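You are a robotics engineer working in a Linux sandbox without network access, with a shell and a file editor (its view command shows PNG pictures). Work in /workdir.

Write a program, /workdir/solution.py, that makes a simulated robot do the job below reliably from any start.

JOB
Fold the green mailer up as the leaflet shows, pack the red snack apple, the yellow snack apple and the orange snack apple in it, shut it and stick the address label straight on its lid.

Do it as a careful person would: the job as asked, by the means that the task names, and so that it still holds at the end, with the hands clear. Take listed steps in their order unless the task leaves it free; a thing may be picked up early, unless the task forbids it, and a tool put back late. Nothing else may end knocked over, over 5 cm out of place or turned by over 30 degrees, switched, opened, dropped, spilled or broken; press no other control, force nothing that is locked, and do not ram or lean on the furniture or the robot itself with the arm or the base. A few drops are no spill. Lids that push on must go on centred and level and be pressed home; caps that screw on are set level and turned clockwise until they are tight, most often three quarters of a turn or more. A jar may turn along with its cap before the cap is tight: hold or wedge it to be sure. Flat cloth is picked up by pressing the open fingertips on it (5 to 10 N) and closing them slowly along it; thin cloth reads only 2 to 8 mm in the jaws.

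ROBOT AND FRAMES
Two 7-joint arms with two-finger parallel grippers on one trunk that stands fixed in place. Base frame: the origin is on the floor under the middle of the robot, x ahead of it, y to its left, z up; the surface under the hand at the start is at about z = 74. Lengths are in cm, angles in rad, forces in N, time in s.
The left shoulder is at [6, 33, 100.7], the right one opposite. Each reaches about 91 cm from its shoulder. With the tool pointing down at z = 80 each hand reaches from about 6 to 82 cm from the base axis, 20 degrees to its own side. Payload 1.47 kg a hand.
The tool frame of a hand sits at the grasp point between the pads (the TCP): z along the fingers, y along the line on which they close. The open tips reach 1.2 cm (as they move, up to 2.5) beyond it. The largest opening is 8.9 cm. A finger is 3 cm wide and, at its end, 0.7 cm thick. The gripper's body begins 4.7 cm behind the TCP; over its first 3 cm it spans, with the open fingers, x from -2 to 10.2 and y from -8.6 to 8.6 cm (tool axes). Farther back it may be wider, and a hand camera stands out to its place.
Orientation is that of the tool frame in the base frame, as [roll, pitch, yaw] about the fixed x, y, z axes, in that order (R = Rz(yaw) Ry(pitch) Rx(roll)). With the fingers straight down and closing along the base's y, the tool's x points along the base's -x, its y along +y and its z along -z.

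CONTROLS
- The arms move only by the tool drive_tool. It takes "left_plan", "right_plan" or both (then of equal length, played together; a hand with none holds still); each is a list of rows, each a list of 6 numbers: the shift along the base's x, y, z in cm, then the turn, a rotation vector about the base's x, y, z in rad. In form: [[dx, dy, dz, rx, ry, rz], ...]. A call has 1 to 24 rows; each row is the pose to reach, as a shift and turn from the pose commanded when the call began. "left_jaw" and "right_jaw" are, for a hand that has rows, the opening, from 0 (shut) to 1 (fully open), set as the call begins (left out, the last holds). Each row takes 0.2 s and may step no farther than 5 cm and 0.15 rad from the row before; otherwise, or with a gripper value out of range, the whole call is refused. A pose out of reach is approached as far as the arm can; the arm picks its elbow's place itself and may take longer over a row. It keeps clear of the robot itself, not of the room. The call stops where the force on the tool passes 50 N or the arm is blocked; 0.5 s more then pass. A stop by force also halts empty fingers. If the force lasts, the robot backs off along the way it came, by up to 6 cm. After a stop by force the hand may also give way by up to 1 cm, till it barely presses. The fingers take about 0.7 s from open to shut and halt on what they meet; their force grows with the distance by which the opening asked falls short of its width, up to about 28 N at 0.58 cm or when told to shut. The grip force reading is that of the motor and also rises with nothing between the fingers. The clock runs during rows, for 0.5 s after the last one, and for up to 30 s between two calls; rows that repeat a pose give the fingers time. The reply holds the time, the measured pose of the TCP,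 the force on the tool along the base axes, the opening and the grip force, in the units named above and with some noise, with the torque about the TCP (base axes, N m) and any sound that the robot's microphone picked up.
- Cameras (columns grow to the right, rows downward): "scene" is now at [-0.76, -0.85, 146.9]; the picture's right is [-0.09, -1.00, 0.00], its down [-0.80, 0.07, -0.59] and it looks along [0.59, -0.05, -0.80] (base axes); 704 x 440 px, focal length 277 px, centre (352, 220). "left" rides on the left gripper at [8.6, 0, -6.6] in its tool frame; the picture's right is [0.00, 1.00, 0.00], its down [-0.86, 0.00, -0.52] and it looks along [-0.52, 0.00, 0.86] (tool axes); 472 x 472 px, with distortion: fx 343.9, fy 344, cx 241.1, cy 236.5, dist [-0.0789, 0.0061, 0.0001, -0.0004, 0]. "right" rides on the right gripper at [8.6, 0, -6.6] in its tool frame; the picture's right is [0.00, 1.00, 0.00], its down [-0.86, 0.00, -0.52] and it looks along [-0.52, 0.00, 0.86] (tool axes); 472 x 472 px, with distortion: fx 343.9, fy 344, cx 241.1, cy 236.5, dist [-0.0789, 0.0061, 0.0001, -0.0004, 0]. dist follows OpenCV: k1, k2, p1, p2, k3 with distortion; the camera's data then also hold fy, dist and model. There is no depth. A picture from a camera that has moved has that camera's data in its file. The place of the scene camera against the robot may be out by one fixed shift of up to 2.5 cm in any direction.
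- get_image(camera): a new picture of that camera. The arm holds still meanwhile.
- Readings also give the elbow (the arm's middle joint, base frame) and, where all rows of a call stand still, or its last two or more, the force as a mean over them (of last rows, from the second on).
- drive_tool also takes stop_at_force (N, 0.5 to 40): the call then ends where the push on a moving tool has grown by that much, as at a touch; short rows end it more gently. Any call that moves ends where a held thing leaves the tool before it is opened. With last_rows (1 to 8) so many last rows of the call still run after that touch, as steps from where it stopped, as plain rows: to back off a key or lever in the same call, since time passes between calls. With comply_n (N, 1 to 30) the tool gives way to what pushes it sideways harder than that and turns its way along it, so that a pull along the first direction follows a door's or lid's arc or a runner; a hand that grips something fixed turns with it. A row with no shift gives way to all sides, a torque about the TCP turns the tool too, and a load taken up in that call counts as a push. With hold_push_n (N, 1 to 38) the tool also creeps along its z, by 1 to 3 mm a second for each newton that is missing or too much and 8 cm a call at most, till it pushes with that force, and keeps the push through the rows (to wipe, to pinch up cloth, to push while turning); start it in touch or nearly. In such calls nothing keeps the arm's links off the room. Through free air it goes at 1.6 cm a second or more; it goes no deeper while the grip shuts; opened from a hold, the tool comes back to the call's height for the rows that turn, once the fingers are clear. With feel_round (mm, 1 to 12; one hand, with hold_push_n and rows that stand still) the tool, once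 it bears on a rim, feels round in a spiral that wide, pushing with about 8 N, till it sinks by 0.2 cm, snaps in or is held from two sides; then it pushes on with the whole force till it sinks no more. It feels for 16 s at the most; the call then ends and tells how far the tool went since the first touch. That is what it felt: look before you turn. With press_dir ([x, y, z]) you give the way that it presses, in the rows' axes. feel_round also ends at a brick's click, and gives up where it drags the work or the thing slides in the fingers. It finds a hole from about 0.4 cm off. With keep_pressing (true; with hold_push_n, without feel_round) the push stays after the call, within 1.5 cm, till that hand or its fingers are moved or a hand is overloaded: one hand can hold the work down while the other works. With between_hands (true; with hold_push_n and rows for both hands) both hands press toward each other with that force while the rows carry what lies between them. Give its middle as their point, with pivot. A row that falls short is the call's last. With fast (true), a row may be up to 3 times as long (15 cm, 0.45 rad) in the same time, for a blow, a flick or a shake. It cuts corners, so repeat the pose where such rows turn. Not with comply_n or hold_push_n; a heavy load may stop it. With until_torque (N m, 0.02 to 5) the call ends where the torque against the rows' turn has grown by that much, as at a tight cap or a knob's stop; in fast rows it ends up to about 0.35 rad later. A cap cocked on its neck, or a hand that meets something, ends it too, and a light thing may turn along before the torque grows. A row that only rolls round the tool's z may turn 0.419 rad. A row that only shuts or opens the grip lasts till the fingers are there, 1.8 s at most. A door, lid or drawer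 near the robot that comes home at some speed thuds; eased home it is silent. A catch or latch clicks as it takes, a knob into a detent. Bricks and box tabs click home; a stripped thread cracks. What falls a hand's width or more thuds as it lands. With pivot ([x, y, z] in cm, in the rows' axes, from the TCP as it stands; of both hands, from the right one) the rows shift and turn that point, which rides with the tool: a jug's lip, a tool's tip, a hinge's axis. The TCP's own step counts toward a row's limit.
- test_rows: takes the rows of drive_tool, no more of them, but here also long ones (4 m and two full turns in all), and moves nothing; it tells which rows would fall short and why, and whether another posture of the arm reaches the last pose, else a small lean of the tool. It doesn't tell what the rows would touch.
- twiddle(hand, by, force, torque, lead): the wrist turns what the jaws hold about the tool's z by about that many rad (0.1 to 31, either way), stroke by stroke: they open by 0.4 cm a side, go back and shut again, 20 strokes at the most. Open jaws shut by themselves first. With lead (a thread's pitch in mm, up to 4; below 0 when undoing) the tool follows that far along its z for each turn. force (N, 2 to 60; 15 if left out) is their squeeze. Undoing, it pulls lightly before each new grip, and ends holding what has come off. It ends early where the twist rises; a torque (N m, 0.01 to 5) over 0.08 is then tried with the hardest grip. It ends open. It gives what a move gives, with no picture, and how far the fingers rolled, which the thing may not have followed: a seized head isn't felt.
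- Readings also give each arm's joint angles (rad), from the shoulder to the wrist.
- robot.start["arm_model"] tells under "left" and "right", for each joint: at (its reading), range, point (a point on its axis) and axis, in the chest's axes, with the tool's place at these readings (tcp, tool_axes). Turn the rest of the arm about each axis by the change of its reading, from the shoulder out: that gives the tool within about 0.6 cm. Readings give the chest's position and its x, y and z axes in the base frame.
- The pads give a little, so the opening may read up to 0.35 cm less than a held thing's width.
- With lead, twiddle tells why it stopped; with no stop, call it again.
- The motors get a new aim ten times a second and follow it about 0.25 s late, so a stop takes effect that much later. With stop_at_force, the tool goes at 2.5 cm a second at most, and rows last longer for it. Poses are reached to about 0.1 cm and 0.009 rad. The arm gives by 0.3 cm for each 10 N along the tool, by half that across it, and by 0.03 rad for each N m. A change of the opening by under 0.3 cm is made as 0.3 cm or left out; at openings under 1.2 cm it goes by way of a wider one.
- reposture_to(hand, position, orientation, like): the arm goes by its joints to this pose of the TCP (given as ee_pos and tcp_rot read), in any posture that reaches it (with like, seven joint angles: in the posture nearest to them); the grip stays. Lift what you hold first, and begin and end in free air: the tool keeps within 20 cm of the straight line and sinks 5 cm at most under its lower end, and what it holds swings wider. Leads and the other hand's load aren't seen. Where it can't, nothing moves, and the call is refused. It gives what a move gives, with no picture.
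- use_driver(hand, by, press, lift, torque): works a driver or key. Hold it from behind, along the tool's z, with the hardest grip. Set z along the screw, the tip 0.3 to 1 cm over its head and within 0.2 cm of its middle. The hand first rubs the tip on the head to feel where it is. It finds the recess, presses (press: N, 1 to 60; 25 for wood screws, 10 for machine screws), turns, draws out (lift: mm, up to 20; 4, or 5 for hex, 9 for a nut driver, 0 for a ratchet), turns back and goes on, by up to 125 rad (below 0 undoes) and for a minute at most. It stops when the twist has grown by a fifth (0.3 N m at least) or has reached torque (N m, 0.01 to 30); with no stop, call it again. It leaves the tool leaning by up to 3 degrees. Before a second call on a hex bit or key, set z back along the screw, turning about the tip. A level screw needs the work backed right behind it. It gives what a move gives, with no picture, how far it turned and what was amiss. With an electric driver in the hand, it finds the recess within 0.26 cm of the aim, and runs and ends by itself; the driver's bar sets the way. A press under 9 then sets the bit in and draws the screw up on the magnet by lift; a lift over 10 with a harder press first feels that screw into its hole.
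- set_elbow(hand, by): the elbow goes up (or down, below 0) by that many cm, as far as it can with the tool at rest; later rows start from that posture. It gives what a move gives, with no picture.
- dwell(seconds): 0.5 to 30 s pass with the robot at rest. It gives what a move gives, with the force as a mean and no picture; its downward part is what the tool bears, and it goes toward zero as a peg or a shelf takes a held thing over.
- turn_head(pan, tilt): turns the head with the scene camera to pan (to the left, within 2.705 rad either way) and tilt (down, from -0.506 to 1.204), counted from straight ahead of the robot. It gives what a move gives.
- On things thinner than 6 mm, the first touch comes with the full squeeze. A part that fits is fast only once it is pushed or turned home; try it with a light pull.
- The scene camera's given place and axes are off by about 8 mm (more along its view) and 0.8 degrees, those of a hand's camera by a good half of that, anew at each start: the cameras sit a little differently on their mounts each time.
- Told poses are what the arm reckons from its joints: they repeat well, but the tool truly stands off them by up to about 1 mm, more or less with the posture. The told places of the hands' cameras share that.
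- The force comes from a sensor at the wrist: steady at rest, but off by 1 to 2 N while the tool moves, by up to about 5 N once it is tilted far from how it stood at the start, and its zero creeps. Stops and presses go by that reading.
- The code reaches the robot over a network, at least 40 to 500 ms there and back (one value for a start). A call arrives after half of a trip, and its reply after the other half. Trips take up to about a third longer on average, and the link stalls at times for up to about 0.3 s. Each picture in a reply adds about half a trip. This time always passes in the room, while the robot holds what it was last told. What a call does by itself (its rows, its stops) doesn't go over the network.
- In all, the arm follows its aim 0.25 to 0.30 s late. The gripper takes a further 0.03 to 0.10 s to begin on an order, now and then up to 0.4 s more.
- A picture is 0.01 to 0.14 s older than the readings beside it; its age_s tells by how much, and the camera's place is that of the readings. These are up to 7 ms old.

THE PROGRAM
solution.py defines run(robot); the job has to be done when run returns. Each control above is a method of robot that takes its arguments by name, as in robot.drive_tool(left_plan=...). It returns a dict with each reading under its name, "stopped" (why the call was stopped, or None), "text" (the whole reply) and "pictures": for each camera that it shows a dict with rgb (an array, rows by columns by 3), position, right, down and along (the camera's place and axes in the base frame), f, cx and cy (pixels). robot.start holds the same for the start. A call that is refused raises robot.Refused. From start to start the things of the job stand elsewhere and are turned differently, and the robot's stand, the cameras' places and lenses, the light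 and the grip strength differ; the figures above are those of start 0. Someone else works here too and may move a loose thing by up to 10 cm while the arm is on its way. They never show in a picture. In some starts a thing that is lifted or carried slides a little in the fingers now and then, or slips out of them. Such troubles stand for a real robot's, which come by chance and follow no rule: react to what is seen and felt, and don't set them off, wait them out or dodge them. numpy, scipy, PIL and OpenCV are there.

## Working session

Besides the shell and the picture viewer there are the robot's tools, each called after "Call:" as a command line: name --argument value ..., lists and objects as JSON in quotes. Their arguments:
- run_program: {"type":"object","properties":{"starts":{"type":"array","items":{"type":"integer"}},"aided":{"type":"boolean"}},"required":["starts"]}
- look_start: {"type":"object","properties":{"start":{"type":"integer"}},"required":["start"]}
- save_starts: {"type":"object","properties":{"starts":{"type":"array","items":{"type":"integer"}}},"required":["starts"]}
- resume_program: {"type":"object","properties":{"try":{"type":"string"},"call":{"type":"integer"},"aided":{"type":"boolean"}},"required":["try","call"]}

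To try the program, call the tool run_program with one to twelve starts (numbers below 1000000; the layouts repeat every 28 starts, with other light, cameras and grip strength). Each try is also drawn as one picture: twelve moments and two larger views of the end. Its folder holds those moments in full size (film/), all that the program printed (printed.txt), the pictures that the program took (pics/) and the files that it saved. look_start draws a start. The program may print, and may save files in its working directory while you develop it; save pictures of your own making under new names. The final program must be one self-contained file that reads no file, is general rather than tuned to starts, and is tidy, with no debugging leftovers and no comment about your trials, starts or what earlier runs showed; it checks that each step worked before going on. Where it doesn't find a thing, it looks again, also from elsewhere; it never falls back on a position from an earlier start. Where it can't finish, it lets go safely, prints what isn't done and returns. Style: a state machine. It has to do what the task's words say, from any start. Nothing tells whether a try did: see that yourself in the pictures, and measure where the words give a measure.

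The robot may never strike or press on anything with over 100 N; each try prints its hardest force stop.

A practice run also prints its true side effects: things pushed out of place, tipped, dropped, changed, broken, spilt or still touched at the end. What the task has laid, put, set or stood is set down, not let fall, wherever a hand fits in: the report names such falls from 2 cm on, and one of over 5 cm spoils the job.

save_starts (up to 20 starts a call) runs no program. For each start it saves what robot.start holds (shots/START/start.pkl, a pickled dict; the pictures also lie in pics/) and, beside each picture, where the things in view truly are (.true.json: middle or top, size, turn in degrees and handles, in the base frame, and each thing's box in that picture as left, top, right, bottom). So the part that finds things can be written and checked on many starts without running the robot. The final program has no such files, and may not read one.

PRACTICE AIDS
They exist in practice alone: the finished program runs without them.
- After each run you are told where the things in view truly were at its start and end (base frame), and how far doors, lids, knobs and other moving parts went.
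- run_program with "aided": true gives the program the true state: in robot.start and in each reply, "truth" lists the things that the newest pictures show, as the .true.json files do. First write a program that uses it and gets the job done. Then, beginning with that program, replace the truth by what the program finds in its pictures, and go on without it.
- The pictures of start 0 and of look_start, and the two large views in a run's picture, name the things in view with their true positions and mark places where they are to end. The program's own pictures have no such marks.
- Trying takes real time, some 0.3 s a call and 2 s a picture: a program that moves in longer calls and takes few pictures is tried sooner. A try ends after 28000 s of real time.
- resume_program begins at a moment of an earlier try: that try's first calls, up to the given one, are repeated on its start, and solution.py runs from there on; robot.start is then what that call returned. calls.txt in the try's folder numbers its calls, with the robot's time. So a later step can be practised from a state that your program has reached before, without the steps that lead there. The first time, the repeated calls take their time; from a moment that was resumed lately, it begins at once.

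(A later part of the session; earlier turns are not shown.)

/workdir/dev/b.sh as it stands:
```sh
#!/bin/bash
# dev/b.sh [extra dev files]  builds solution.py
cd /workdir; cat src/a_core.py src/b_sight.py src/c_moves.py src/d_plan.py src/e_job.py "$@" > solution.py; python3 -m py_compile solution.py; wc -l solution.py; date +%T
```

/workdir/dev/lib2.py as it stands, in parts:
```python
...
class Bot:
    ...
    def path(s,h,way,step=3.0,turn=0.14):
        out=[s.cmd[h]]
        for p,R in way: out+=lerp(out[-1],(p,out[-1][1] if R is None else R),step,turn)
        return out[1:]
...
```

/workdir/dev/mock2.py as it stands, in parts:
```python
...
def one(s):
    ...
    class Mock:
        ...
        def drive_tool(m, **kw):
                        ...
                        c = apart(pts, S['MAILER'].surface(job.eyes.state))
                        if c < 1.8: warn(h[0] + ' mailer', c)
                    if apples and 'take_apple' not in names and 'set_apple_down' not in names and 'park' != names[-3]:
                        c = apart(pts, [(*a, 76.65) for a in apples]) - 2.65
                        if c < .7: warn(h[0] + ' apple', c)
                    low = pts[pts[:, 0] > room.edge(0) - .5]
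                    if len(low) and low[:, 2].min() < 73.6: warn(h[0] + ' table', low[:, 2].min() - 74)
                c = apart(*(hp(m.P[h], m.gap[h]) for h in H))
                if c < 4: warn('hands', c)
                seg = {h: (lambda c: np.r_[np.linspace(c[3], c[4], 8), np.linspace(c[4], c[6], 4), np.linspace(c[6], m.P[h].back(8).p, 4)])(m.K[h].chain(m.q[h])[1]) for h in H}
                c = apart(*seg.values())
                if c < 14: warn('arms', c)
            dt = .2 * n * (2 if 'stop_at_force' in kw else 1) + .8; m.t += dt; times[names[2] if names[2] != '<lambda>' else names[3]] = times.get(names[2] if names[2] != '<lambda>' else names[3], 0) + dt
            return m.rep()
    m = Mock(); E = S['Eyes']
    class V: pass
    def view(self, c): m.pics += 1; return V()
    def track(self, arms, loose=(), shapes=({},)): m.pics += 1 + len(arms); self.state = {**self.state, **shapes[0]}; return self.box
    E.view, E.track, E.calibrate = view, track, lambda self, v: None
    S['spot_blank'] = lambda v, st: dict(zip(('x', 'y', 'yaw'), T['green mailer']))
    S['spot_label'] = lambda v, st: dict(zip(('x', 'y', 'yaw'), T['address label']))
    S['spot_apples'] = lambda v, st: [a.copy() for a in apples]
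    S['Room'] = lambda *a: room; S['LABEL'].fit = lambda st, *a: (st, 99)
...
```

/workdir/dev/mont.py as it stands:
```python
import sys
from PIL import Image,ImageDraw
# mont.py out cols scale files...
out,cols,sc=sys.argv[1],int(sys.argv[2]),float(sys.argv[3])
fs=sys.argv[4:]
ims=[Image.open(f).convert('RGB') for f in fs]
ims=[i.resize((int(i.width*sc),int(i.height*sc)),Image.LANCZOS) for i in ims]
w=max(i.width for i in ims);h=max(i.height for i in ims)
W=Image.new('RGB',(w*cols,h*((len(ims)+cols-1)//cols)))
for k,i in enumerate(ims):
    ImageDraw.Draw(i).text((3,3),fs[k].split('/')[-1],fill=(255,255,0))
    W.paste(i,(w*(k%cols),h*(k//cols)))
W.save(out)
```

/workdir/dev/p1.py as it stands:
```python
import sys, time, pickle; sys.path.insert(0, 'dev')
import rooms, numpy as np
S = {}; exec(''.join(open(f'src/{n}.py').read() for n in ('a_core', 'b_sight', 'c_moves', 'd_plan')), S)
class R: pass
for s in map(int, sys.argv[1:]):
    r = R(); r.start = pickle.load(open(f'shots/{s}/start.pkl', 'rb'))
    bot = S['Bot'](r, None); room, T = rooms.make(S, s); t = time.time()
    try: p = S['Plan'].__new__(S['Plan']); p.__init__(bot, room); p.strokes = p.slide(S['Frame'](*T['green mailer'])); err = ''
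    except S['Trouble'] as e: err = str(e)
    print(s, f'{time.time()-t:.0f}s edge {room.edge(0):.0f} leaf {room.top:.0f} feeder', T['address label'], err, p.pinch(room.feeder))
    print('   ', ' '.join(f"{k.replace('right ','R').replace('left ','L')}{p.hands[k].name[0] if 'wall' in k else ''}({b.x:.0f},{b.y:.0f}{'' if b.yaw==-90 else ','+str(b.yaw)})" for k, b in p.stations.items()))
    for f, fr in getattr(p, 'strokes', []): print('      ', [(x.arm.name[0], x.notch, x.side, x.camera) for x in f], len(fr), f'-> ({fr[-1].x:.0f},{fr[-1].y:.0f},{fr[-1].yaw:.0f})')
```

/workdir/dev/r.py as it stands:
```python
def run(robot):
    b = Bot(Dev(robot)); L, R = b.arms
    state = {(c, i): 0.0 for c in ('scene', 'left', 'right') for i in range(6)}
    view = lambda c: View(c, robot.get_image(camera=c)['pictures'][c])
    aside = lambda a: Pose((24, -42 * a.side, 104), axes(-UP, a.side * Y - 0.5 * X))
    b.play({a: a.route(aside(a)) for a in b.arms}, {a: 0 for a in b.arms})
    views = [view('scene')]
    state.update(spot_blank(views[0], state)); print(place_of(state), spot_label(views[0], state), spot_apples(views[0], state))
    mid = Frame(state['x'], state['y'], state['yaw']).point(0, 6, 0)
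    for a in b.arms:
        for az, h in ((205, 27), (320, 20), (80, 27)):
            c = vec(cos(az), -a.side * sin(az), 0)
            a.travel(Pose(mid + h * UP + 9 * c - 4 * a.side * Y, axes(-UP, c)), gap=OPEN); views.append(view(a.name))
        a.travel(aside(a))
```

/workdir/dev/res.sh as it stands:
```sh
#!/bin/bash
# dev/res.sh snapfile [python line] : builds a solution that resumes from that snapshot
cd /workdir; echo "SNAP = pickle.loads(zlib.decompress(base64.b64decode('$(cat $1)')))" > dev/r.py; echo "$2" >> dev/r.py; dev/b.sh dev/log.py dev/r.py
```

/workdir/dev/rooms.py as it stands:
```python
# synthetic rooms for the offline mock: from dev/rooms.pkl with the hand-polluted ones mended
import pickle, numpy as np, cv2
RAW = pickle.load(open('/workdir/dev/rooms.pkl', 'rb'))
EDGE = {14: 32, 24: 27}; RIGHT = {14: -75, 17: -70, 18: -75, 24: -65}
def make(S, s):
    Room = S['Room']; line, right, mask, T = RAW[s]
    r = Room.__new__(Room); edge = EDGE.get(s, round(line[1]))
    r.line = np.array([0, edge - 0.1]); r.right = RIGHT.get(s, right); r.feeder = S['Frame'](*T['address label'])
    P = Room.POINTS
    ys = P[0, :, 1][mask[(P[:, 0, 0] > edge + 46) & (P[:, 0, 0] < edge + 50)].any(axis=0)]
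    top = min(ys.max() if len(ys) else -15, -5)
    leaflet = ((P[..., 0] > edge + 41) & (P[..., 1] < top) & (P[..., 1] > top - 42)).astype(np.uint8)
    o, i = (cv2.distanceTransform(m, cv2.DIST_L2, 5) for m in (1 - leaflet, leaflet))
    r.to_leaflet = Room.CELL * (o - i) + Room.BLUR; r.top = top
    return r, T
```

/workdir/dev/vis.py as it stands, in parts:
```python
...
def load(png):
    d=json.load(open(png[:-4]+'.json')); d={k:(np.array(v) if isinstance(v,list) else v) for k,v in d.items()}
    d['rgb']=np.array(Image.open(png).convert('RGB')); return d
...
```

```bash
cd /workdir; sed -i "s/    m = Mock(); E = S\['Eyes'\]/    m = Mock(); E = S['Eyes']; S['Arm'].bear = lambda *a: None/" dev/mock2.py
sed -i "s/if c < 4: warn('hands', c)/if c < 4: warn('hands', c); VERB and print('   hands', m.n, i, round(c, 1), where, [job.eyes.box.local(m.P[h].p) for h in H])/" dev/mock2.py
python3 dev/mock2.py -v 7 | head -40; python3 - <<'E'
import sys; sys.path.insert(0,'dev')
import rooms
for s in (1,4,18): print(s, rooms.RAW[s][0], rooms.RAW[s][1], rooms.RAW[s][3])
E
python3 dev/p1.py 1 4 18
```

```text
     parked [ 66.9 -28.2]
   hands 55 17 4.0 front_wall/fold_front_wall [array([-3.1, -3.6,  7.5]), array([0.4, 4.3, 2.9])]
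   hands 55 18 3.7 front_wall/fold_front_wall [array([-3.1, -3.2,  7.2]), array([0.4, 4.3, 2.9])]
   hands 55 19 3.4 front_wall/fold_front_wall [array([-3.1, -2.9,  6.9]), array([0.4, 4.3, 2.9])]
   hands 55 20 3.3 front_wall/fold_front_wall [array([-3.1, -2.6,  6.6]), array([0.4, 4.3, 2.9])]
   hands 55 21 3.3 front_wall/fold_front_wall [array([-3.1, -2.3,  6.2]), array([0.4, 4.3, 2.9])]
   hands 55 22 3.3 front_wall/fold_front_wall [array([-3.1, -2. ,  5.8]), array([0.4, 4.3, 2.9])]
   hands 55 23 3.3 front_wall/fold_front_wall [array([-3.1, -1.8,  5.4]), array([0.4, 4.3, 2.9])]
   hands 56 0 3.3 front_wall/fold_front_wall [array([-3.1, -1.6,  5. ]), array([0.4, 4.3, 2.9])]
   hands 56 1 3.2 front_wall/fold_front_wall [array([-3.1, -1.4,  4.5]), array([0.4, 4.3, 2.9])]
   hands 56 2 3.2 front_wall/fold_front_wall [array([-3.1, -1.3,  4.1]), array([0.4, 4.3, 2.9])]
   hands 56 3 3.2 front_wall/fold_front_wall [array([-3.1, -1.3,  3.8]), array([0.4, 4.3, 2.9])]
   hands 57 0 3.2 front_wall/fold_front_wall [array([-3.1, -1.4,  4.4]), array([0.4, 4.3, 2.9])]
   hands 57 1 3.3 front_wall/fold_front_wall [array([-3.1, -1.7,  5.3]), array([0.4, 4.3, 2.9])]
   hands 57 2 3.3 front_wall/fold_front_wall [array([-3.1, -2.2,  6.1]), array([0.4, 4.3, 2.9])]
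   hands 57 3 3.4 front_wall/fold_front_wall [array([-3.1, -2.8,  6.8]), array([0.4, 4.3, 2.9])]
   hands 57 4 3.9 front_wall/fold_front_wall [array([-3.1, -3.5,  7.4]), array([0.4, 4.3, 2.9])]
     parked [ 52.9 -42.2]
   hands 271 0 3.9 shut/shut_lid [array([-2.5,  8.4,  6.3]), array([ 1. , -2. ,  9.8])]
The mailer is folded, packed, shut and labelled.
== 7: sim 782s calls 325 pics 99 parks 2 cpu 13s {'stand_aside': 43, 'travel': 31, 'clear_way': 23, 'approach': 11, 'steer_blank': 11, 'get_under_tuck': 9, 'sweep_back_wall': 18, 'lookout': 9, 'pin_base': 8, 'fold_front_wall': 30, 'look': 29, 'ears': 123, 'side': 153, 'ready': 18, 'pick': 42, 'set_apple_down': 39, 'move': 4, 'fold_wing': 27, 'hold_wing': 14, 'fold_tuck': 10, 'crease_lid': 10, 'shut_lid': 28, 'find_label': 3, 'poise_at_label': 10, 'peel_label': 10, 'lay_label': 67}
     front_wall/fold_front_wall: hands 3.19
     front_wall/fold_front_wall: arms 13.64
     shut/shut_lid: hands 3.88
     shut/look/lookout/travel/travel: r mailer 1.34
     stick/stand_aside/travel/travel: l IK -0.11
1 [-6.21893481e-03  3.67733036e+01] -70.0 {'green mailer': (55.0, -10.7, -100.0), 'A': {(78.2, -30.3, 76.6), (57.2, -40.8, 76.6), (42.9, -32.6, 76.5)}, 'address label': (62.0, 31.3, -116.0), 'green mailer right inner wall': (51.2, -31.7, None), 'green mailer right wall top': (51.9, -28.0, None), 'green mailer right outer wall': (52.5, -24.3, None), 'green mailer right front ear': (43.7, -21.5, None), 'green mailer right back ear': (61.8, -24.8, None), 'green mailer right lid wing': (71.2, -25.6, None), 'green mailer left front ear': (48.2, 3.4, None), 'green mailer front wall': (45.8, -9.0, None), 'green mailer back wall': (64.2, -12.4, None), 'green mailer left outer wall': (57.5, 2.9, None)}
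4 [2.75045982e-03 3.68605820e+01] -70.0 {'green mailer': (56.2, -4.4, -103.0), 'A': {(77.6, -27.2, 76.6), (65.3, -33.3, 76.6), (45.7, -35.6, 76.5)}, 'address label': (54.7, 29.1, -95.0), 'green mailer right inner wall': (51.5, -25.2, None), 'green mailer right wall top': (52.4, -21.5, None), 'green mailer right front ear': (44.5, -14.7, None), 'green mailer right outer wall': (53.2, -17.8, None), 'green mailer left front ear': (50.0, 10.0, None), 'green mailer front wall': (47.1, -2.3, None), 'green mailer right back ear': (62.4, -18.7, None), 'green mailer left outer wall': (59.3, 9.1, None), 'green mailer left wall top': (60.1, 12.8, None), 'green mailer left inner wall': (60.9, 16.4, None)}
18 [-4.46125091e-03  3.16291204e+01] -95.0 {'green mailer': (70.0, -12.4, 82.0), 'A': {(37.6, -45.4, 76.5), (54.7, -51.9, 76.6), (52.5, -40.3, 76.6)}, 'address label': (41.8, 11.5, -102.0), 'label feeder': (45.0, 10.8, -102.0), 'green mailer right lid wing': (53.3, 1.9, None), 'green mailer tuck flap': (42.9, -8.5, None), 'green mailer lid': (51.7, -9.8, None), 'green mailer right back ear': (62.7, 1.4, None), 'green mailer back wall': (60.8, -11.1, None), 'green mailer left lid wing': (50.0, -21.5, None), 'green mailer right outer wall': (72.0, 1.2, None), 'green mailer left back ear': (59.1, -23.6, None), 'green mailer right wall top': (72.5, 5.0, None)}
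1 4s edge 37 leaf -21 feeder (62.0, 31.3, -116.0)  Pinch(heading=55, camera=1)
    back wallr(45,0) front walll(45,0) Rears(48,0) Lears(48,-10) Lflap(48,-10) Llatch(48,-10) Rflap(48,0) Rlatch(48,0) pack(48,0) close(48,-6)
       [('r', 'wing', 1, 1), ('l', 'wing', -1, -1)] 12 -> (45,0,-90)
4 4s edge 37 leaf -18 feeder (54.7, 29.1, -95.0)  Pinch(heading=55, camera=1)
    back wallr(45,-2) front walll(45,-2) Rears(48,-4) Lears(48,-12) Lflap(48,-12) Llatch(48,-12) Rflap(48,0) Rlatch(48,0) pack(48,0) close(48,-6)
       [('r', 'wing', 1, 1), ('l', 'wing', -1, -1)] 9 -> (45,-2,-90)
18 9s edge 32 leaf -30 feeder (41.8, 11.5, -102.0) there is no room to turn the blank Pinch(heading=65, camera=1)
    back wallr(40,-22) front walll(40,-22) Rears(48,-24) Lears(48,-28,-100) Lflap(54,-24,-110) Llatch(48,-16) Rflap(48,-36) Rlatch(48,-36) pack(48,-10) close(48,-10)
```

```bash
cd /workdir; echo "DEV_TRIES = 2" > dev/r.py; dev/b.sh dev/log.py dev/r.py
```

```text
2004 solution.py
13:51:29
```

Call:
run_program --starts '[7,1,3,8,14]' --aided true

```text
start 7: the program crashed; ended at 48 s after 19 calls; force stops 0; side effects: none; picture: runs/046_start7/film.png
truly, at the start (base frame, cm): green mailer middle [48.4, 3.6, 74.1], turned -105.0 degrees; snack apple middle [48.2, -34.5, 76.5], turned -3.0 degrees; green mailer inside top [48.8, 3.5, 74.3], turned -105.0 degrees; snack apple middle [62.7, -37.9, 76.6], turned -105.0 degrees; snack apple middle [61.9, -20.2, 76.6], turned -143.0 degrees; address label middle [60.8, 35.2, 81.5], turned -94.0 degrees; green mailer front wall middle [39.4, 6.0, 74.1], turned to 0.0 degrees (shut 90.0, open 0.0); green mailer left front ear middle [42.8, 18.2, 74.1], turned to -0.0 degrees (shut 90.0, open 0.0);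 green mailer left outer wall middle [52.0, 16.9, 74.1], turned to -0.0 degrees (shut 90.0, open 0.0); green mailer back wall middle [57.4, 1.1, 74.1], turned to -0.0 degrees (shut 90.0, open 0.0); green mailer left wall top middle [53.0, 20.5, 74.1], turned to 0.0 degrees (shut 90.0, open 0.0); green mailer left back ear middle [60.6, 13.3, 74.1], turned to 0.0 degrees (shut 90.0, open 0.0); green mailer right inner wall middle [42.8, -17.0, 74.1], turned to 0.0 degrees (shut 90.0, open 0.0); green mailer right front ear middle [36.2, -6.2, 74.1], turned to -0.0 degrees (shut 90.0, open 0.0); green mailer left inner wall middle [54.0, 24.1, 74.1], turned to 0.0 degrees (shut 90.0, open 0.0); green mailer right outer wall middle [44.8, -9.7, 74.1], turned to -0.0 degrees (shut 90.0, open 0.0)
truly, at the end (base frame, cm): green mailer middle [48.4, 3.6, 74.1], turned -105.0 degrees; snack apple middle [48.2, -34.5, 76.5], turned -3.0 degrees; green mailer inside top [48.8, 3.5, 74.3], turned -105.0 degrees; snack apple middle [62.7, -37.9, 76.6], turned -105.0 degrees; snack apple middle [61.9, -20.2, 76.6], turned -143.0 degrees; address label middle [60.8, 35.2, 81.5], turned -94.0 degrees
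truly, parts that move: green mailer front wall turns from 90 (shut) to 0 (open) degrees: 0 at the start, 0 to 0 on the way, 0 at the end; green mailer left front ear turns from 90 (shut) to 0 (open) degrees: -0 at the start, -0 to -0 on the way, -0 at the end; green mailer left outer wall turns from 90 (shut) to 0 (open) degrees: -0 at the start, -0 to -0 on the way, -0 at the end; green mailer back wall turns from 90 (shut) to 0 (open) degrees: -0 at the start, -0 to -0 on the way, -0 at the end; green mailer left wall top turns from 90 (shut) to 0 (open) degrees: 0 at the start, 0 to 0 on the way, 0 at the end; green mailer left back ear turns from 90 (shut) to 0 (open) degrees: 0 at the start, 0 to 0 on the way, 0 at the end; green mailer right inner wall turns from 90 (shut) to 0 (open) degrees: 0 at the start, 0 to 0 on the way, 0 at the end; green mailer right front ear turns from 90 (shut) to 0 (open) degrees: -0 at the start, -0 to -0 on the way, -0 at the end
Traceback (most recent call last):
  File "solution.py", line 1999, in run
    try: job.run(*([SNAP['state']] if SNAP else []))
         ~~~~~~~^^^^^^^^^^^^^^^^^^^^^^^^^^^^^^^^^^^^
  File "solution.py", line 1541, in run
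    state = self.states[state]()
  File "solution.py", line 1981, in wrapped
    try: nxt = f()
               ~^^
  File "solution.py", line 1743, in slide
    strokes = self.plan.slide(self.eyes.box)
  File "solution.py", line 1426, in slide
    for yaw in [blank.yaw + turn] + [blank.yaw + turn - math.copysign(360, turn)] * (abs(turn) > 110):
                                    ~~~~~~~~~~~~~~~~~~~~~~~~~~~~~~~~~~~~~~~~~~~~~~^~~~~~~~~~~~~~~~~~~
TypeError: can't multiply sequence by non-int of type 'numpy.bool'

start 1: the program crashed; ended at 52 s after 20 calls; force stops 0; side effects: none; picture: runs/046_start1/film.png
truly, at the start (base frame, cm): green mailer middle [55.0, -10.7, 74.1], turned -100.0 degrees; snack apple middle [42.9, -32.6, 76.5], turned 164.0 degrees; green mailer inside top [55.4, -10.8, 74.3], turned -100.0 degrees; snack apple middle [57.2, -40.8, 76.6], turned 25.0 degrees; snack apple middle [78.2, -30.3, 76.6], turned 38.0 degrees; address label middle [62.0, 31.3, 81.5], turned -116.0 degrees; green mailer right inner wall middle [51.2, -31.7, 74.1], turned to 0.0 degrees (shut 90.0, open 0.0); green mailer right wall top middle [51.9, -28.0, 74.1], turned to 0.0 degrees (shut 90.0, open 0.0); green mailer right outer wall middle [52.5, -24.3, 74.1], turned to -0.0 degrees (shut 90.0, open 0.0); green mailer right front ear middle [43.7, -21.5, 74.1], turned to -0.0 degrees (shut 90.0, open 0.0); green mailer right back ear middle [61.8, -24.8, 74.1], turned to 0.0 degrees (shut 90.0, open 0.0); green mailer right lid wing middle [71.2, -25.6, 74.1], turned to 0.0 degrees (shut 90.0, open 0.0); green mailer left front ear middle [48.2, 3.4, 74.1], turned to -0.0 degrees (shut 90.0, open 0.0); green mailer front wall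 middle [45.8, -9.0, 74.1], turned to 0.0 degrees (shut 90.0, open 0.0); green mailer back wall middle [64.2, -12.4, 74.1], turned to -0.0 degrees (shut 90.0, open 0.0); green mailer left outer wall middle [57.5, 2.9, 74.1], turned to -0.0 degrees (shut 90.0, open 0.0)
truly, at the end (base frame, cm): green mailer middle [55.0, -10.7, 74.1], turned -100.0 degrees; snack apple middle [42.9, -32.6, 76.5], turned 164.0 degrees; green mailer inside top [55.4, -10.8, 74.3], turned -100.0 degrees; snack apple middle [57.2, -40.8, 76.6], turned 25.0 degrees; snack apple middle [78.2, -30.3, 76.6], turned 38.0 degrees; address label middle [62.0, 31.3, 81.5], turned -116.0 degrees
truly, parts that move: green mailer right inner wall turns from 90 (shut) to 0 (open) degrees: 0 at the start, 0 to 0 on the way, 0 at the end; green mailer right wall top turns from 90 (shut) to 0 (open) degrees: 0 at the start, 0 to 0 on the way, 0 at the end; green mailer right outer wall turns from 90 (shut) to 0 (open) degrees: -0 at the start, -0 to -0 on the way, -0 at the end; green mailer right front ear turns from 90 (shut) to 0 (open) degrees: -0 at the start, -0 to -0 on the way, -0 at the end; green mailer right back ear turns from 90 (shut) to 0 (open) degrees: 0 at the start, 0 to 0 on the way, 0 at the end; green mailer right lid wing turns from 90 (shut) to 0 (open) degrees: 0 at the start, 0 to 0 on the way, 0 at the end; green mailer left front ear turns from 90 (shut) to 0 (open) degrees: -0 at the start, -0 to -0 on the way, -0 at the end; green mailer front wall turns from 90 (shut) to 0 (open) degrees: 0 at the start, 0 to 0 on the way, 0 at the end
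Traceback (most recent call last):
  File "solution.py", line 1999, in run
    try: job.run(*([SNAP['state']] if SNAP else []))
         ~~~~~~~^^^^^^^^^^^^^^^^^^^^^^^^^^^^^^^^^^^^
  File "solution.py", line 1541, in run
    state = self.states[state]()
  File "solution.py", line 1981, in wrapped
    try: nxt = f()
               ~^^
  File "solution.py", line 1743, in slide
    strokes = self.plan.slide(self.eyes.box)
  File "solution.py", line 1426, in slide
    for yaw in [blank.yaw + turn] + [blank.yaw + turn - math.copysign(360, turn)] * (abs(turn) > 110):
                                    ~~~~~~~~~~~~~~~~~~~~~~~~~~~~~~~~~~~~~~~~~~~~~~^~~~~~~~~~~~~~~~~~~
TypeError: can't multiply sequence by non-int of type 'numpy.bool'

start 3: the program crashed; ended at 52 s after 21 calls; force stops 0; side effects: none; picture: runs/046_start3/film.png
truly, at the start (base frame, cm): green mailer middle [59.0, -9.3, 74.1], turned 42.0 degrees; snack apple middle [55.5, -49.3, 76.5], turned 77.0 degrees; green mailer inside top [58.7, -9.0, 74.3], turned 42.0 degrees; snack apple middle [48.0, -28.7, 76.6], turned -61.0 degrees; snack apple middle [55.7, -41.2, 76.6], turned 178.0 degrees; address label middle [47.7, 31.8, 81.5], turned -108.0 degrees; green mailer tuck flap middle [40.5, 10.9, 74.1], turned to -0.0 degrees (shut 90.0, open 0.0); green mailer lid middle [46.5, 4.4, 74.1], turned to -0.0 degrees (shut 90.0, open 0.0); green mailer left lid wing middle [37.8, -3.6, 74.1], turned to 0.0 degrees (shut 90.0, open 0.0); green mailer right lid wing middle [55.1, 12.3, 74.1], turned to 0.0 degrees (shut 90.0, open 0.0); green mailer back wall middle [52.6, -2.4, 74.1], turned to -0.0 degrees (shut 90.0, open 0.0); green mailer left inner wall middle [43.2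, -23.7, 74.1], turned to 0.0 degrees (shut 90.0, open 0.0); green mailer left back ear middle [43.4, -11.1, 74.1], turned to 0.0 degrees (shut 90.0, open 0.0); green mailer left wall top middle [46.0, -21.2, 74.1], turned to 0.0 degrees (shut 90.0, open 0.0); label feeder middle [50.9, 30.7, 77.7], turned -108.0 degrees; green mailer left front ear middle [55.9, -24.7, 74.1], turned to -0.0 degrees (shut 90.0, open 0.0)
truly, at the end (base frame, cm): green mailer middle [59.0, -9.3, 74.1], turned 42.0 degrees; snack apple middle [55.5, -49.3, 76.5], turned 77.0 degrees; green mailer inside top [58.7, -9.0, 74.3], turned 42.0 degrees; snack apple middle [48.0, -28.7, 76.6], turned -61.0 degrees; snack apple middle [55.7, -41.2, 76.6], turned 178.0 degrees; address label middle [47.7, 31.8, 81.5], turned -108.0 degrees
truly, parts that move: green mailer tuck flap turns from 90 (shut) to 0 (open) degrees: -0 at the start, -0 to -0 on the way, -0 at the end; green mailer lid turns from 90 (shut) to 0 (open) degrees: -0 at the start, -0 to -0 on the way, -0 at the end; green mailer left lid wing turns from 90 (shut) to 0 (open) degrees: 0 at the start, 0 to 0 on the way, 0 at the end; green mailer right lid wing turns from 90 (shut) to 0 (open) degrees: 0 at the start, 0 to 0 on the way, 0 at the end; green mailer back wall turns from 90 (shut) to 0 (open) degrees: -0 at the start, -0 to -0 on the way, -0 at the end; green mailer left inner wall turns from 90 (shut) to 0 (open) degrees: 0 at the start, 0 to 0 on the way, 0 at the end; green mailer left back ear turns from 90 (shut) to 0 (open) degrees: 0 at the start, 0 to 0 on the way, 0 at the end; green mailer left wall top turns from 90 (shut) to 0 (open) degrees: 0 at the start, 0 to 0 on the way, 0 at the end
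Traceback (most recent call last):
  File "solution.py", line 1999, in run
    try: job.run(*([SNAP['state']] if SNAP else []))
         ~~~~~~~^^^^^^^^^^^^^^^^^^^^^^^^^^^^^^^^^^^^
  File "solution.py", line 1541, in run
    state = self.states[state]()
  File "solution.py", line 1981, in wrapped
    try: nxt = f()
               ~^^
  File "solution.py", line 1743, in slide
    strokes = self.plan.slide(self.eyes.box)
  File "solution.py", line 1426, in slide
    for yaw in [blank.yaw + turn] + [blank.yaw + turn - math.copysign(360, turn)] * (abs(turn) > 110):
                                    ~~~~~~~~~~~~~~~~~~~~~~~~~~~~~~~~~~~~~~~~~~~~~~^~~~~~~~~~~~~~~~~~~
TypeError: can't multiply sequence by non-int of type 'numpy.bool'

start 8: the program ran to its end; ended at 51 s after 22 calls; force stops 0; side effects: none; picture: runs/046_start8/film.png
truly, at the start (base frame, cm): green mailer middle [50.8, 8.8, 74.1], turned -95.0 degrees; snack apple middle [42.3, -13.4, 76.6], turned -105.0 degrees; green mailer inside top [51.2, 8.8, 74.3], turned -95.0 degrees; snack apple middle [50.6, -23.7, 76.6], turned 142.0 degrees; snack apple middle [69.3, -23.0, 76.6], turned 130.0 degrees; address label middle [67.6, 39.3, 81.5], turned -124.0 degrees; green mailer left front ear middle [42.7, 22.2, 74.1], turned to -0.0 degrees (shut 90.0, open 0.0); green mailer front wall middle [41.5, 9.6, 74.1], turned to 0.0 degrees (shut 90.0, open 0.0); green mailer right inner wall middle [49.0, -12.4, 74.1], turned to -0.0 degrees (shut 90.0, open 0.0); green mailer left outer wall middle [52.0, 22.6, 74.1], turned to -0.0 degrees (shut 90.0, open 0.0); green mailer right wall top middle [49.3, -8.7, 74.1], turned to -0.0 degrees (shut 90.0, open 0.0); green mailer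 left wall top middle [52.4, 26.4, 74.1], turned to 0.0 degrees (shut 90.0, open 0.0); green mailer right outer wall middle [49.6, -4.9, 74.1], turned to -0.0 degrees (shut 90.0, open 0.0); green mailer right front ear middle [40.5, -2.9, 74.1], turned to -0.0 degrees (shut 90.0, open 0.0); green mailer left inner wall middle [52.7, 30.1, 74.1], turned to 0.0 degrees (shut 90.0, open 0.0); green mailer left back ear middle [61.1, 20.6, 74.1], turned to 0.0 degrees (shut 90.0, open 0.0)
truly, at the end (base frame, cm): green mailer middle [50.8, 8.8, 74.1], turned -95.0 degrees; snack apple middle [42.3, -13.4, 76.6], turned -105.0 degrees; green mailer inside top [51.2, 8.8, 74.3], turned -95.0 degrees; snack apple middle [50.6, -23.7, 76.6], turned 142.0 degrees; snack apple middle [69.3, -23.0, 76.6], turned 130.0 degrees; address label middle [67.6, 39.3, 81.5], turned -124.0 degrees
truly, parts that move: green mailer left front ear turns from 90 (shut) to 0 (open) degrees: -0 at the start, -0 to -0 on the way, -0 at the end; green mailer front wall turns from 90 (shut) to 0 (open) degrees: 0 at the start, 0 to 0 on the way, 0 at the end; green mailer right inner wall turns from 90 (shut) to 0 (open) degrees: -0 at the start, -0 to -0 on the way, -0 at the end; green mailer left outer wall turns from 90 (shut) to 0 (open) degrees: -0 at the start, -0 to -0 on the way, -0 at the end; green mailer right wall top turns from 90 (shut) to 0 (open) degrees: -0 at the start, -0 to -0 on the way, -0 at the end; green mailer left wall top turns from 90 (shut) to 0 (open) degrees: 0 at the start, 0 to 0 on the way, 0 at the end; green mailer right outer wall turns from 90 (shut) to 0 (open) degrees: -0 at the start, -0 to -0 on the way, -0 at the end; green mailer right front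 ear turns from 90 (shut) to 0 (open) degrees: -0 at the start, -0 to -0 on the way, -0 at the end
survey: stopped in row 15 (right hand): the arm was blocked; the commanded pose is now the measured one
survey: stopped in row 3 (right hand): the arm was blocked (forearm on something outside); the commanded pose is now the measured one
Not done: survey, slide, back wall, front wall, right ears, left ears, left side, right side, pack, right wing, left wing, tuck, crease, shut, peel, stick

start 14: the program crashed; ended at 56 s after 22 calls; force stops 0; side effects: none; picture: runs/046_start14/film.png
truly, at the start (base frame, cm): green mailer middle [50.5, -9.0, 74.1], turned -92.0 degrees; snack apple middle [48.9, -54.8, 76.5], turned 156.0 degrees; green mailer inside top [50.9, -9.1, 74.3], turned -92.0 degrees; snack apple middle [50.7, -44.4, 76.6], turned 49.0 degrees; snack apple middle [61.1, -47.5, 76.6], turned -100.0 degrees; address label middle [48.4, 23.8, 81.5], turned -77.0 degrees; green mailer left outer wall middle [51.0, 4.7, 74.1], turned to -0.0 degrees (shut 90.0, open 0.0); green mailer right inner wall middle [49.7, -30.3, 74.1], turned to 0.0 degrees (shut 90.0, open 0.0); green mailer left wall top middle [51.1, 8.5, 74.1], turned to 0.0 degrees (shut 90.0, open 0.0); green mailer left front ear middle [41.7, 3.9, 74.1], turned to -0.0 degrees (shut 90.0, open 0.0); green mailer left back ear middle [60.2, 3.2, 74.1], turned to 0.0 degrees (shut 90.0, open 0.0); green mailer left inner wall middle [51.3, 12.2, 74.1], turned to 0.0 degrees (shut 90.0, open 0.0); green mailer right wall top middle [49.8, -26.6, 74.1], turned to 0.0 degrees (shut 90.0, open 0.0); green mailer front wall middle [41.1, -8.7, 74.1], turned to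 0.0 degrees (shut 90.0, open 0.0); green mailer back wall middle [59.8, -9.4, 74.1], turned to -0.0 degrees (shut 90.0, open 0.0); green mailer right outer wall middle [49.9, -22.8, 74.1], turned to -0.0 degrees (shut 90.0, open 0.0)
truly, at the end (base frame, cm): green mailer middle [50.5, -9.0, 74.1], turned -92.0 degrees; snack apple middle [48.9, -54.8, 76.5], turned 156.0 degrees; green mailer inside top [50.9, -9.1, 74.3], turned -92.0 degrees; snack apple middle [50.7, -44.4, 76.6], turned 49.0 degrees; snack apple middle [61.1, -47.5, 76.6], turned -100.0 degrees; address label middle [48.4, 23.8, 81.5], turned -77.0 degrees
truly, parts that move: green mailer left outer wall turns from 90 (shut) to 0 (open) degrees: -0 at the start, -0 to -0 on the way, -0 at the end; green mailer right inner wall turns from 90 (shut) to 0 (open) degrees: 0 at the start, 0 to 0 on the way, 0 at the end; green mailer left wall top turns from 90 (shut) to 0 (open) degrees: 0 at the start, 0 to 0 on the way, 0 at the end; green mailer left front ear turns from 90 (shut) to 0 (open) degrees: -0 at the start, -0 to -0 on the way, -0 at the end; green mailer left back ear turns from 90 (shut) to 0 (open) degrees: 0 at the start, 0 to 0 on the way, 0 at the end; green mailer left inner wall turns from 90 (shut) to 0 (open) degrees: 0 at the start, 0 to 0 on the way, 0 at the end; green mailer right wall top turns from 90 (shut) to 0 (open) degrees: 0 at the start, 0 to 0 on the way, 0 at the end; green mailer front wall turns from 90 (shut) to 0 (open) degrees: 0 at the start, 0 to 0 on the way, 0 at the end
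Traceback (most recent call last):
  File "solution.py", line 1999, in run
    try: job.run(*([SNAP['state']] if SNAP else []))
         ~~~~~~~^^^^^^^^^^^^^^^^^^^^^^^^^^^^^^^^^^^^
  File "solution.py", line 1541, in run
    state = self.states[state]()
  File "solution.py", line 1981, in wrapped
    try: nxt = f()
               ~^^
  File "solution.py", line 1743, in slide
    strokes = self.plan.slide(self.eyes.box)
  File "solution.py", line 1426, in slide
    for yaw in [blank.yaw + turn] + [blank.yaw + turn - math.copysign(360, turn)] * (abs(turn) > 110):
                                    ~~~~~~~~~~~~~~~~~~~~~~~~~~~~~~~~~~~~~~~~~~~~~~^~~~~~~~~~~~~~~~~~~
TypeError: can't multiply sequence by non-int of type 'numpy.bool'
```

```bash
cd /workdir; cat runs/046_start8/log.txt | cut -c1-260; for s in 7 1 3 14; do grep -h "SEE\|PLAN\|== sl" runs/046_start$s/log.txt | cut -c1-520; done
```

```text
== survey call 0 t=0 apples []
  1 4s stand_aside/travel/travel L [15.97 54.98 24.75] F[0 0 0] g8.88
  2 8s stand_aside/travel/travel R [ 15.9  -54.99  24.83] F[0 0 0] g8.88
  3 8s pic scene _run_code/survey/view
  4 13s survey/travel/travel L [ 5.9  -2.89 25.87] F[0 0 0] g8.88
  5 13s pic left _run_code/survey/view
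  6 17s survey/travel/travel L [ 4.11 13.12 18.78] F[0 0 0] g8.88
  7 17s pic left _run_code/survey/view
  8 22s survey/travel/travel L [-11.55   7.82  25.76] F[0 0 0] g8.88
  9 22s pic left _run_code/survey/view
  10 27s stand_aside/travel/travel L [-42.37 -36.65  24.74] F[0 0 0] g8.88
  11 32s survey/travel/travel R [-3.76 -4.01 25.85] F[0 0 0] g8.88
  12 32s pic right _run_code/survey/view
  13 36s survey/travel/travel R [-3.63 10.49 14.98] F[0 0 1] g8.88
  14 37s dwell
  15 37s pic right _run_code/survey/view
  16 42s survey/travel/travel R [11.04 10.16 25.68] F[0 0 0] g8.88
  17 43s dwell
  18 43s pic right _run_code/survey/view
  19 47s stand_aside/travel/travel R [ 53.74 -16.93  24.9 ] F[ 0  0 -1] g8.88 STOP stopped in row 15 (right hand): the arm was blocked; the commanded pose is now the measure
TROUBLE survey stopped in row 15 (right hand): the arm was blocked; the commanded pose is now the measured one
  20 49s stand_aside/travel/travel R [ 63.14 -22.66  24.75] F[0 0 0] g8.88 STOP stopped in row 5 (right hand): the arm was blocked; the commanded pose is now the measured
== survey call 20 t=49 apples []
  21 51s stand_aside/travel/travel R [ 65.33 -24.29  24.56] F[0 0 0] g8.88 STOP stopped in row 3 (right hand): the arm was blocked (forearm on something outside); the com
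TROUBLE survey stopped in row 3 (right hand): the arm was blocked (forearm on something outside); the commanded pose is now the measured one
  22 51s pic scene _run_module_as_main/_run_code/view
END 22 50.9
SEE 17 (48.33,3.71,-105.4) err [0.08 0.1  0.1 ] 0.4 tilt 0  cpu 0.3 | 
PLAN edge [ 0.   31.96] right -65.25 feeder [60.74 35.25 74.  ] -93.61825228848521 (60.8, 35.2, 81.5, -94.0, 0) [(48.2, -34.5, 76.5), (61.9, -20.2, 76.6), (62.7, -37.9, 76.6)] {'back wall': ('r', 40, 0, -90), 'front wall': ('l', 40, 0, -90), 'right ears': ('r', 48, 0, -90), 'left ears': ('l', 48, -10, -90), 'left flap': ('l', 48, -10, -90), 'left latch': ('l', 48, -10, -90), 'right flap': ('r', 48, 0, -90), 'right latch': ('r', 48, 0, -90), 'pack': ('r', 48, 0, -90), 'close': ('r', 48, -6, -90)}
== slide call 18 t=42 apples [[48.4, -34.8], [62.9, -38.2], [62.0, -20.2]]
SEE 18 (55.02,-10.69,-100.3) err [ 0.01 -0.02  0.1 ] 0.3 tilt 0  cpu 0.3 | 
PLAN edge [-0.   37.05] right -70.5 feeder [61.96 31.3  74.  ] -116.18190234537686 (62.0, 31.3, 81.5, -116.0, 0) [(42.9, -32.6, 76.5), (57.2, -40.8, 76.6), (78.2, -30.3, 76.6)] {'back wall': ('r', 45, 0, -90), 'front wall': ('l', 45, 0, -90), 'right ears': ('r', 48, 0, -90), 'left ears': ('l', 48, -10, -90), 'left flap': ('l', 48, -10, -90), 'left latch': ('l', 48, -10, -90), 'right flap': ('r', 48, 0, -90), 'right latch': ('r', 48, 0, -90), 'pack': ('r', 48, 0, -90), 'close': ('r', 48, -6, -90)}
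== slide call 19 t=47 apples [[43.1, -32.5], [57.6, -41.0], [78.9, -30.5]]
SEE 19 (58.89,-9.33,42.4) err [ 0.1  -0.05  0.1 ] -0.4 tilt 0  cpu 0.3 | 
PLAN edge [-0.   36.81] right -69.5 feeder [47.7  31.63 74.  ] -107.71626939450263 (47.7, 31.8, 81.5, -108.0, 0) [(48.0, -28.7, 76.6), (55.5, -49.3, 76.5), (55.7, -41.2, 76.6)] {'back wall': ('r', 45, -4, -90), 'front wall': ('l', 45, -4, -90), 'right ears': ('r', 48, -4, -90), 'left ears': ('l', 48, -10, -90), 'left flap': ('l', 48, -18, -90), 'left latch': ('l', 48, -18, -90), 'right flap': ('r', 48, 0, -90), 'right latch': ('r', 48, 0, -90), 'pack': ('r', 48, 0, -90), 'close': ('r', 48, -6, -90)}
== slide call 20 t=47 apples [[47.9, -28.9], [55.5, -49.2], [55.6, -41.3]]
SEE 20 (50.43,-9.08,-92.1) err [-0.08  0.07  0.1 ] 0.1 tilt 0  cpu 0.3 | 
PLAN edge [-0.   32.07] right -74.25 feeder [48.29 23.66 74.  ] -76.23434893167764 (48.4, 23.8, 81.5, -77.0, 0) [(48.9, -54.8, 76.5), (50.7, -44.4, 76.6), (61.1, -47.5, 76.6)] {'back wall': ('r', 40, -6, -90), 'front wall': ('l', 40, -6, -90), 'right ears': ('r', 48, -12, -90), 'left ears': ('l', 48, -16, -90), 'left flap': ('l', 40, -12, -90), 'left latch': ('l', 48, -10, -90), 'right flap': ('r', 48, 0, -90), 'right latch': ('r', 48, 0, -90), 'pack': ('r', 48, 0, -90), 'close': ('r', 48, 0, -90)}
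== slide call 21 t=50 apples [[49.0, -54.7], [50.9, -44.4], [61.3, -47.8]]
```

View /workdir/runs/046_start8/film.png

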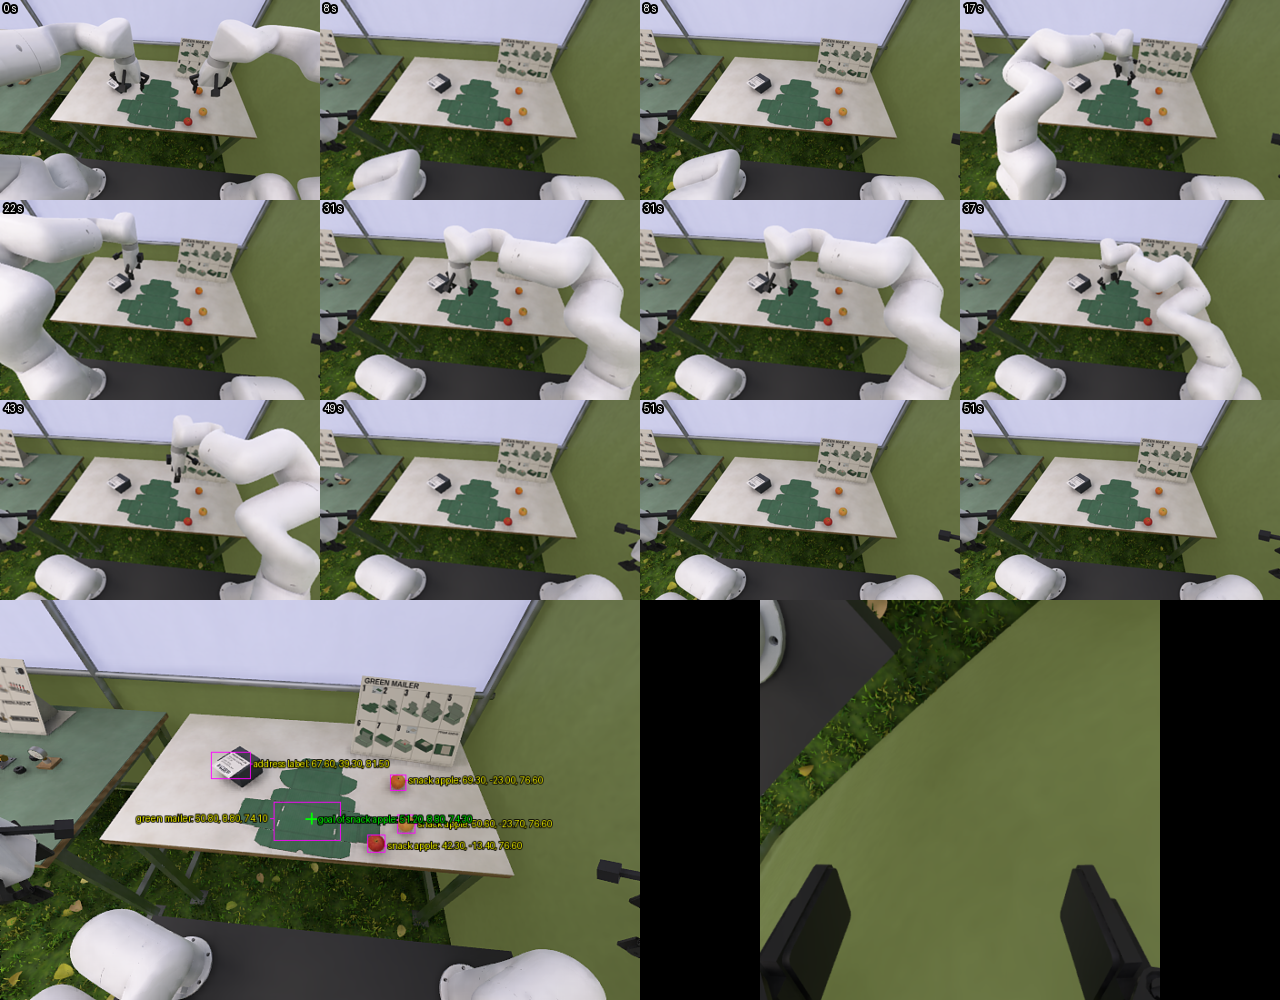

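```bash
cd /workdir; ls runs/046_start8/film runs/046_start8/pics; python3 dev/mont.py dev/m.png 2 0.9 $(ls runs/046_start8/film/* | sed -n '8,11p'); cat runs/046_start8/pics/$(ls runs/046_start8/pics | grep json | tail -1) | head -c 900; python3 - <<'E'
import pickle
st=pickle.load(open('shots/8/start.pkl','rb'))
print({k:v for k,v in st.items() if k not in ('pictures','arm_model','text','truth')})
E
```

```text
runs/046_start8/film:
00_0s.png
01_8s.png
02_8s.png
03_17s.png
04_22s.png
05_31s.png
06_31s.png
07_37s.png
08_43s.png
09_49s.png
10_51s.png
11_51s.png

runs/046_start8/pics:
000_left.json
000_left.png
000_right.json
000_right.png
000_scene.json
000_scene.png
004_scene.json
004_scene.png
006_left.json
006_left.png
009_left.json
009_left.png
012_left.json
012_left.png
016_right.json
016_right.png
020_right.json
020_right.png
024_right.json
024_right.png
029_scene.json
029_scene.png
{"position": [-0.45, 0.85, 147.26], "right": [0.0867, -0.9962, 0.0], "down": [-0.7782, -0.0677, -0.6244], "along": [0.622, 0.0541, -0.7811], "f": 281.4, "cx": 352.0, "cy": 220.0, "age_s": 0.131}{'stopped': None, 'time': 0.0, 'left_ee_pos': [42.75, 17.66, 103.79], 'left_tcp_rot': [3.142, 0.0, -3.142], 'left_wrist_force': [0.0, 0.0, 0.0], 'left_moment': [0.0, 0.0, 0.0], 'left_finger_gap': 8.88, 'left_gripper_force': 0.0, 'left_joint angles': [0.686, -0.281, -0.255, 2.117, -0.073, 1.299, -2.681], 'left_elbow': [4.3, 36.09, 130.29], 'right_ee_pos': [43.26, -16.56, 104.53], 'right_tcp_rot': [3.141, 0.002, 3.142], 'right_wrist_force': [0.0, 0.0, 0.0], 'right_moment': [0.0, 0.0, 0.0], 'right_finger_gap': 8.88, 'right_gripper_force': 0.0, 'right_joint angles': [1.487, -0.429, -0.888, 2.059, -0.337, 1.374, -2.428], 'right_elbow': [9.3, -42.49, 128.7], 'chest position': [-0.0, -0.01, 100.71], 'chest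 axes': [[1.0, 0.0004, 0.0], [-0.0004, 1.0, 0.0], [0.0, 0.0, 1.0]], 'head pan, tilt': [0.087, 0.897]}
```

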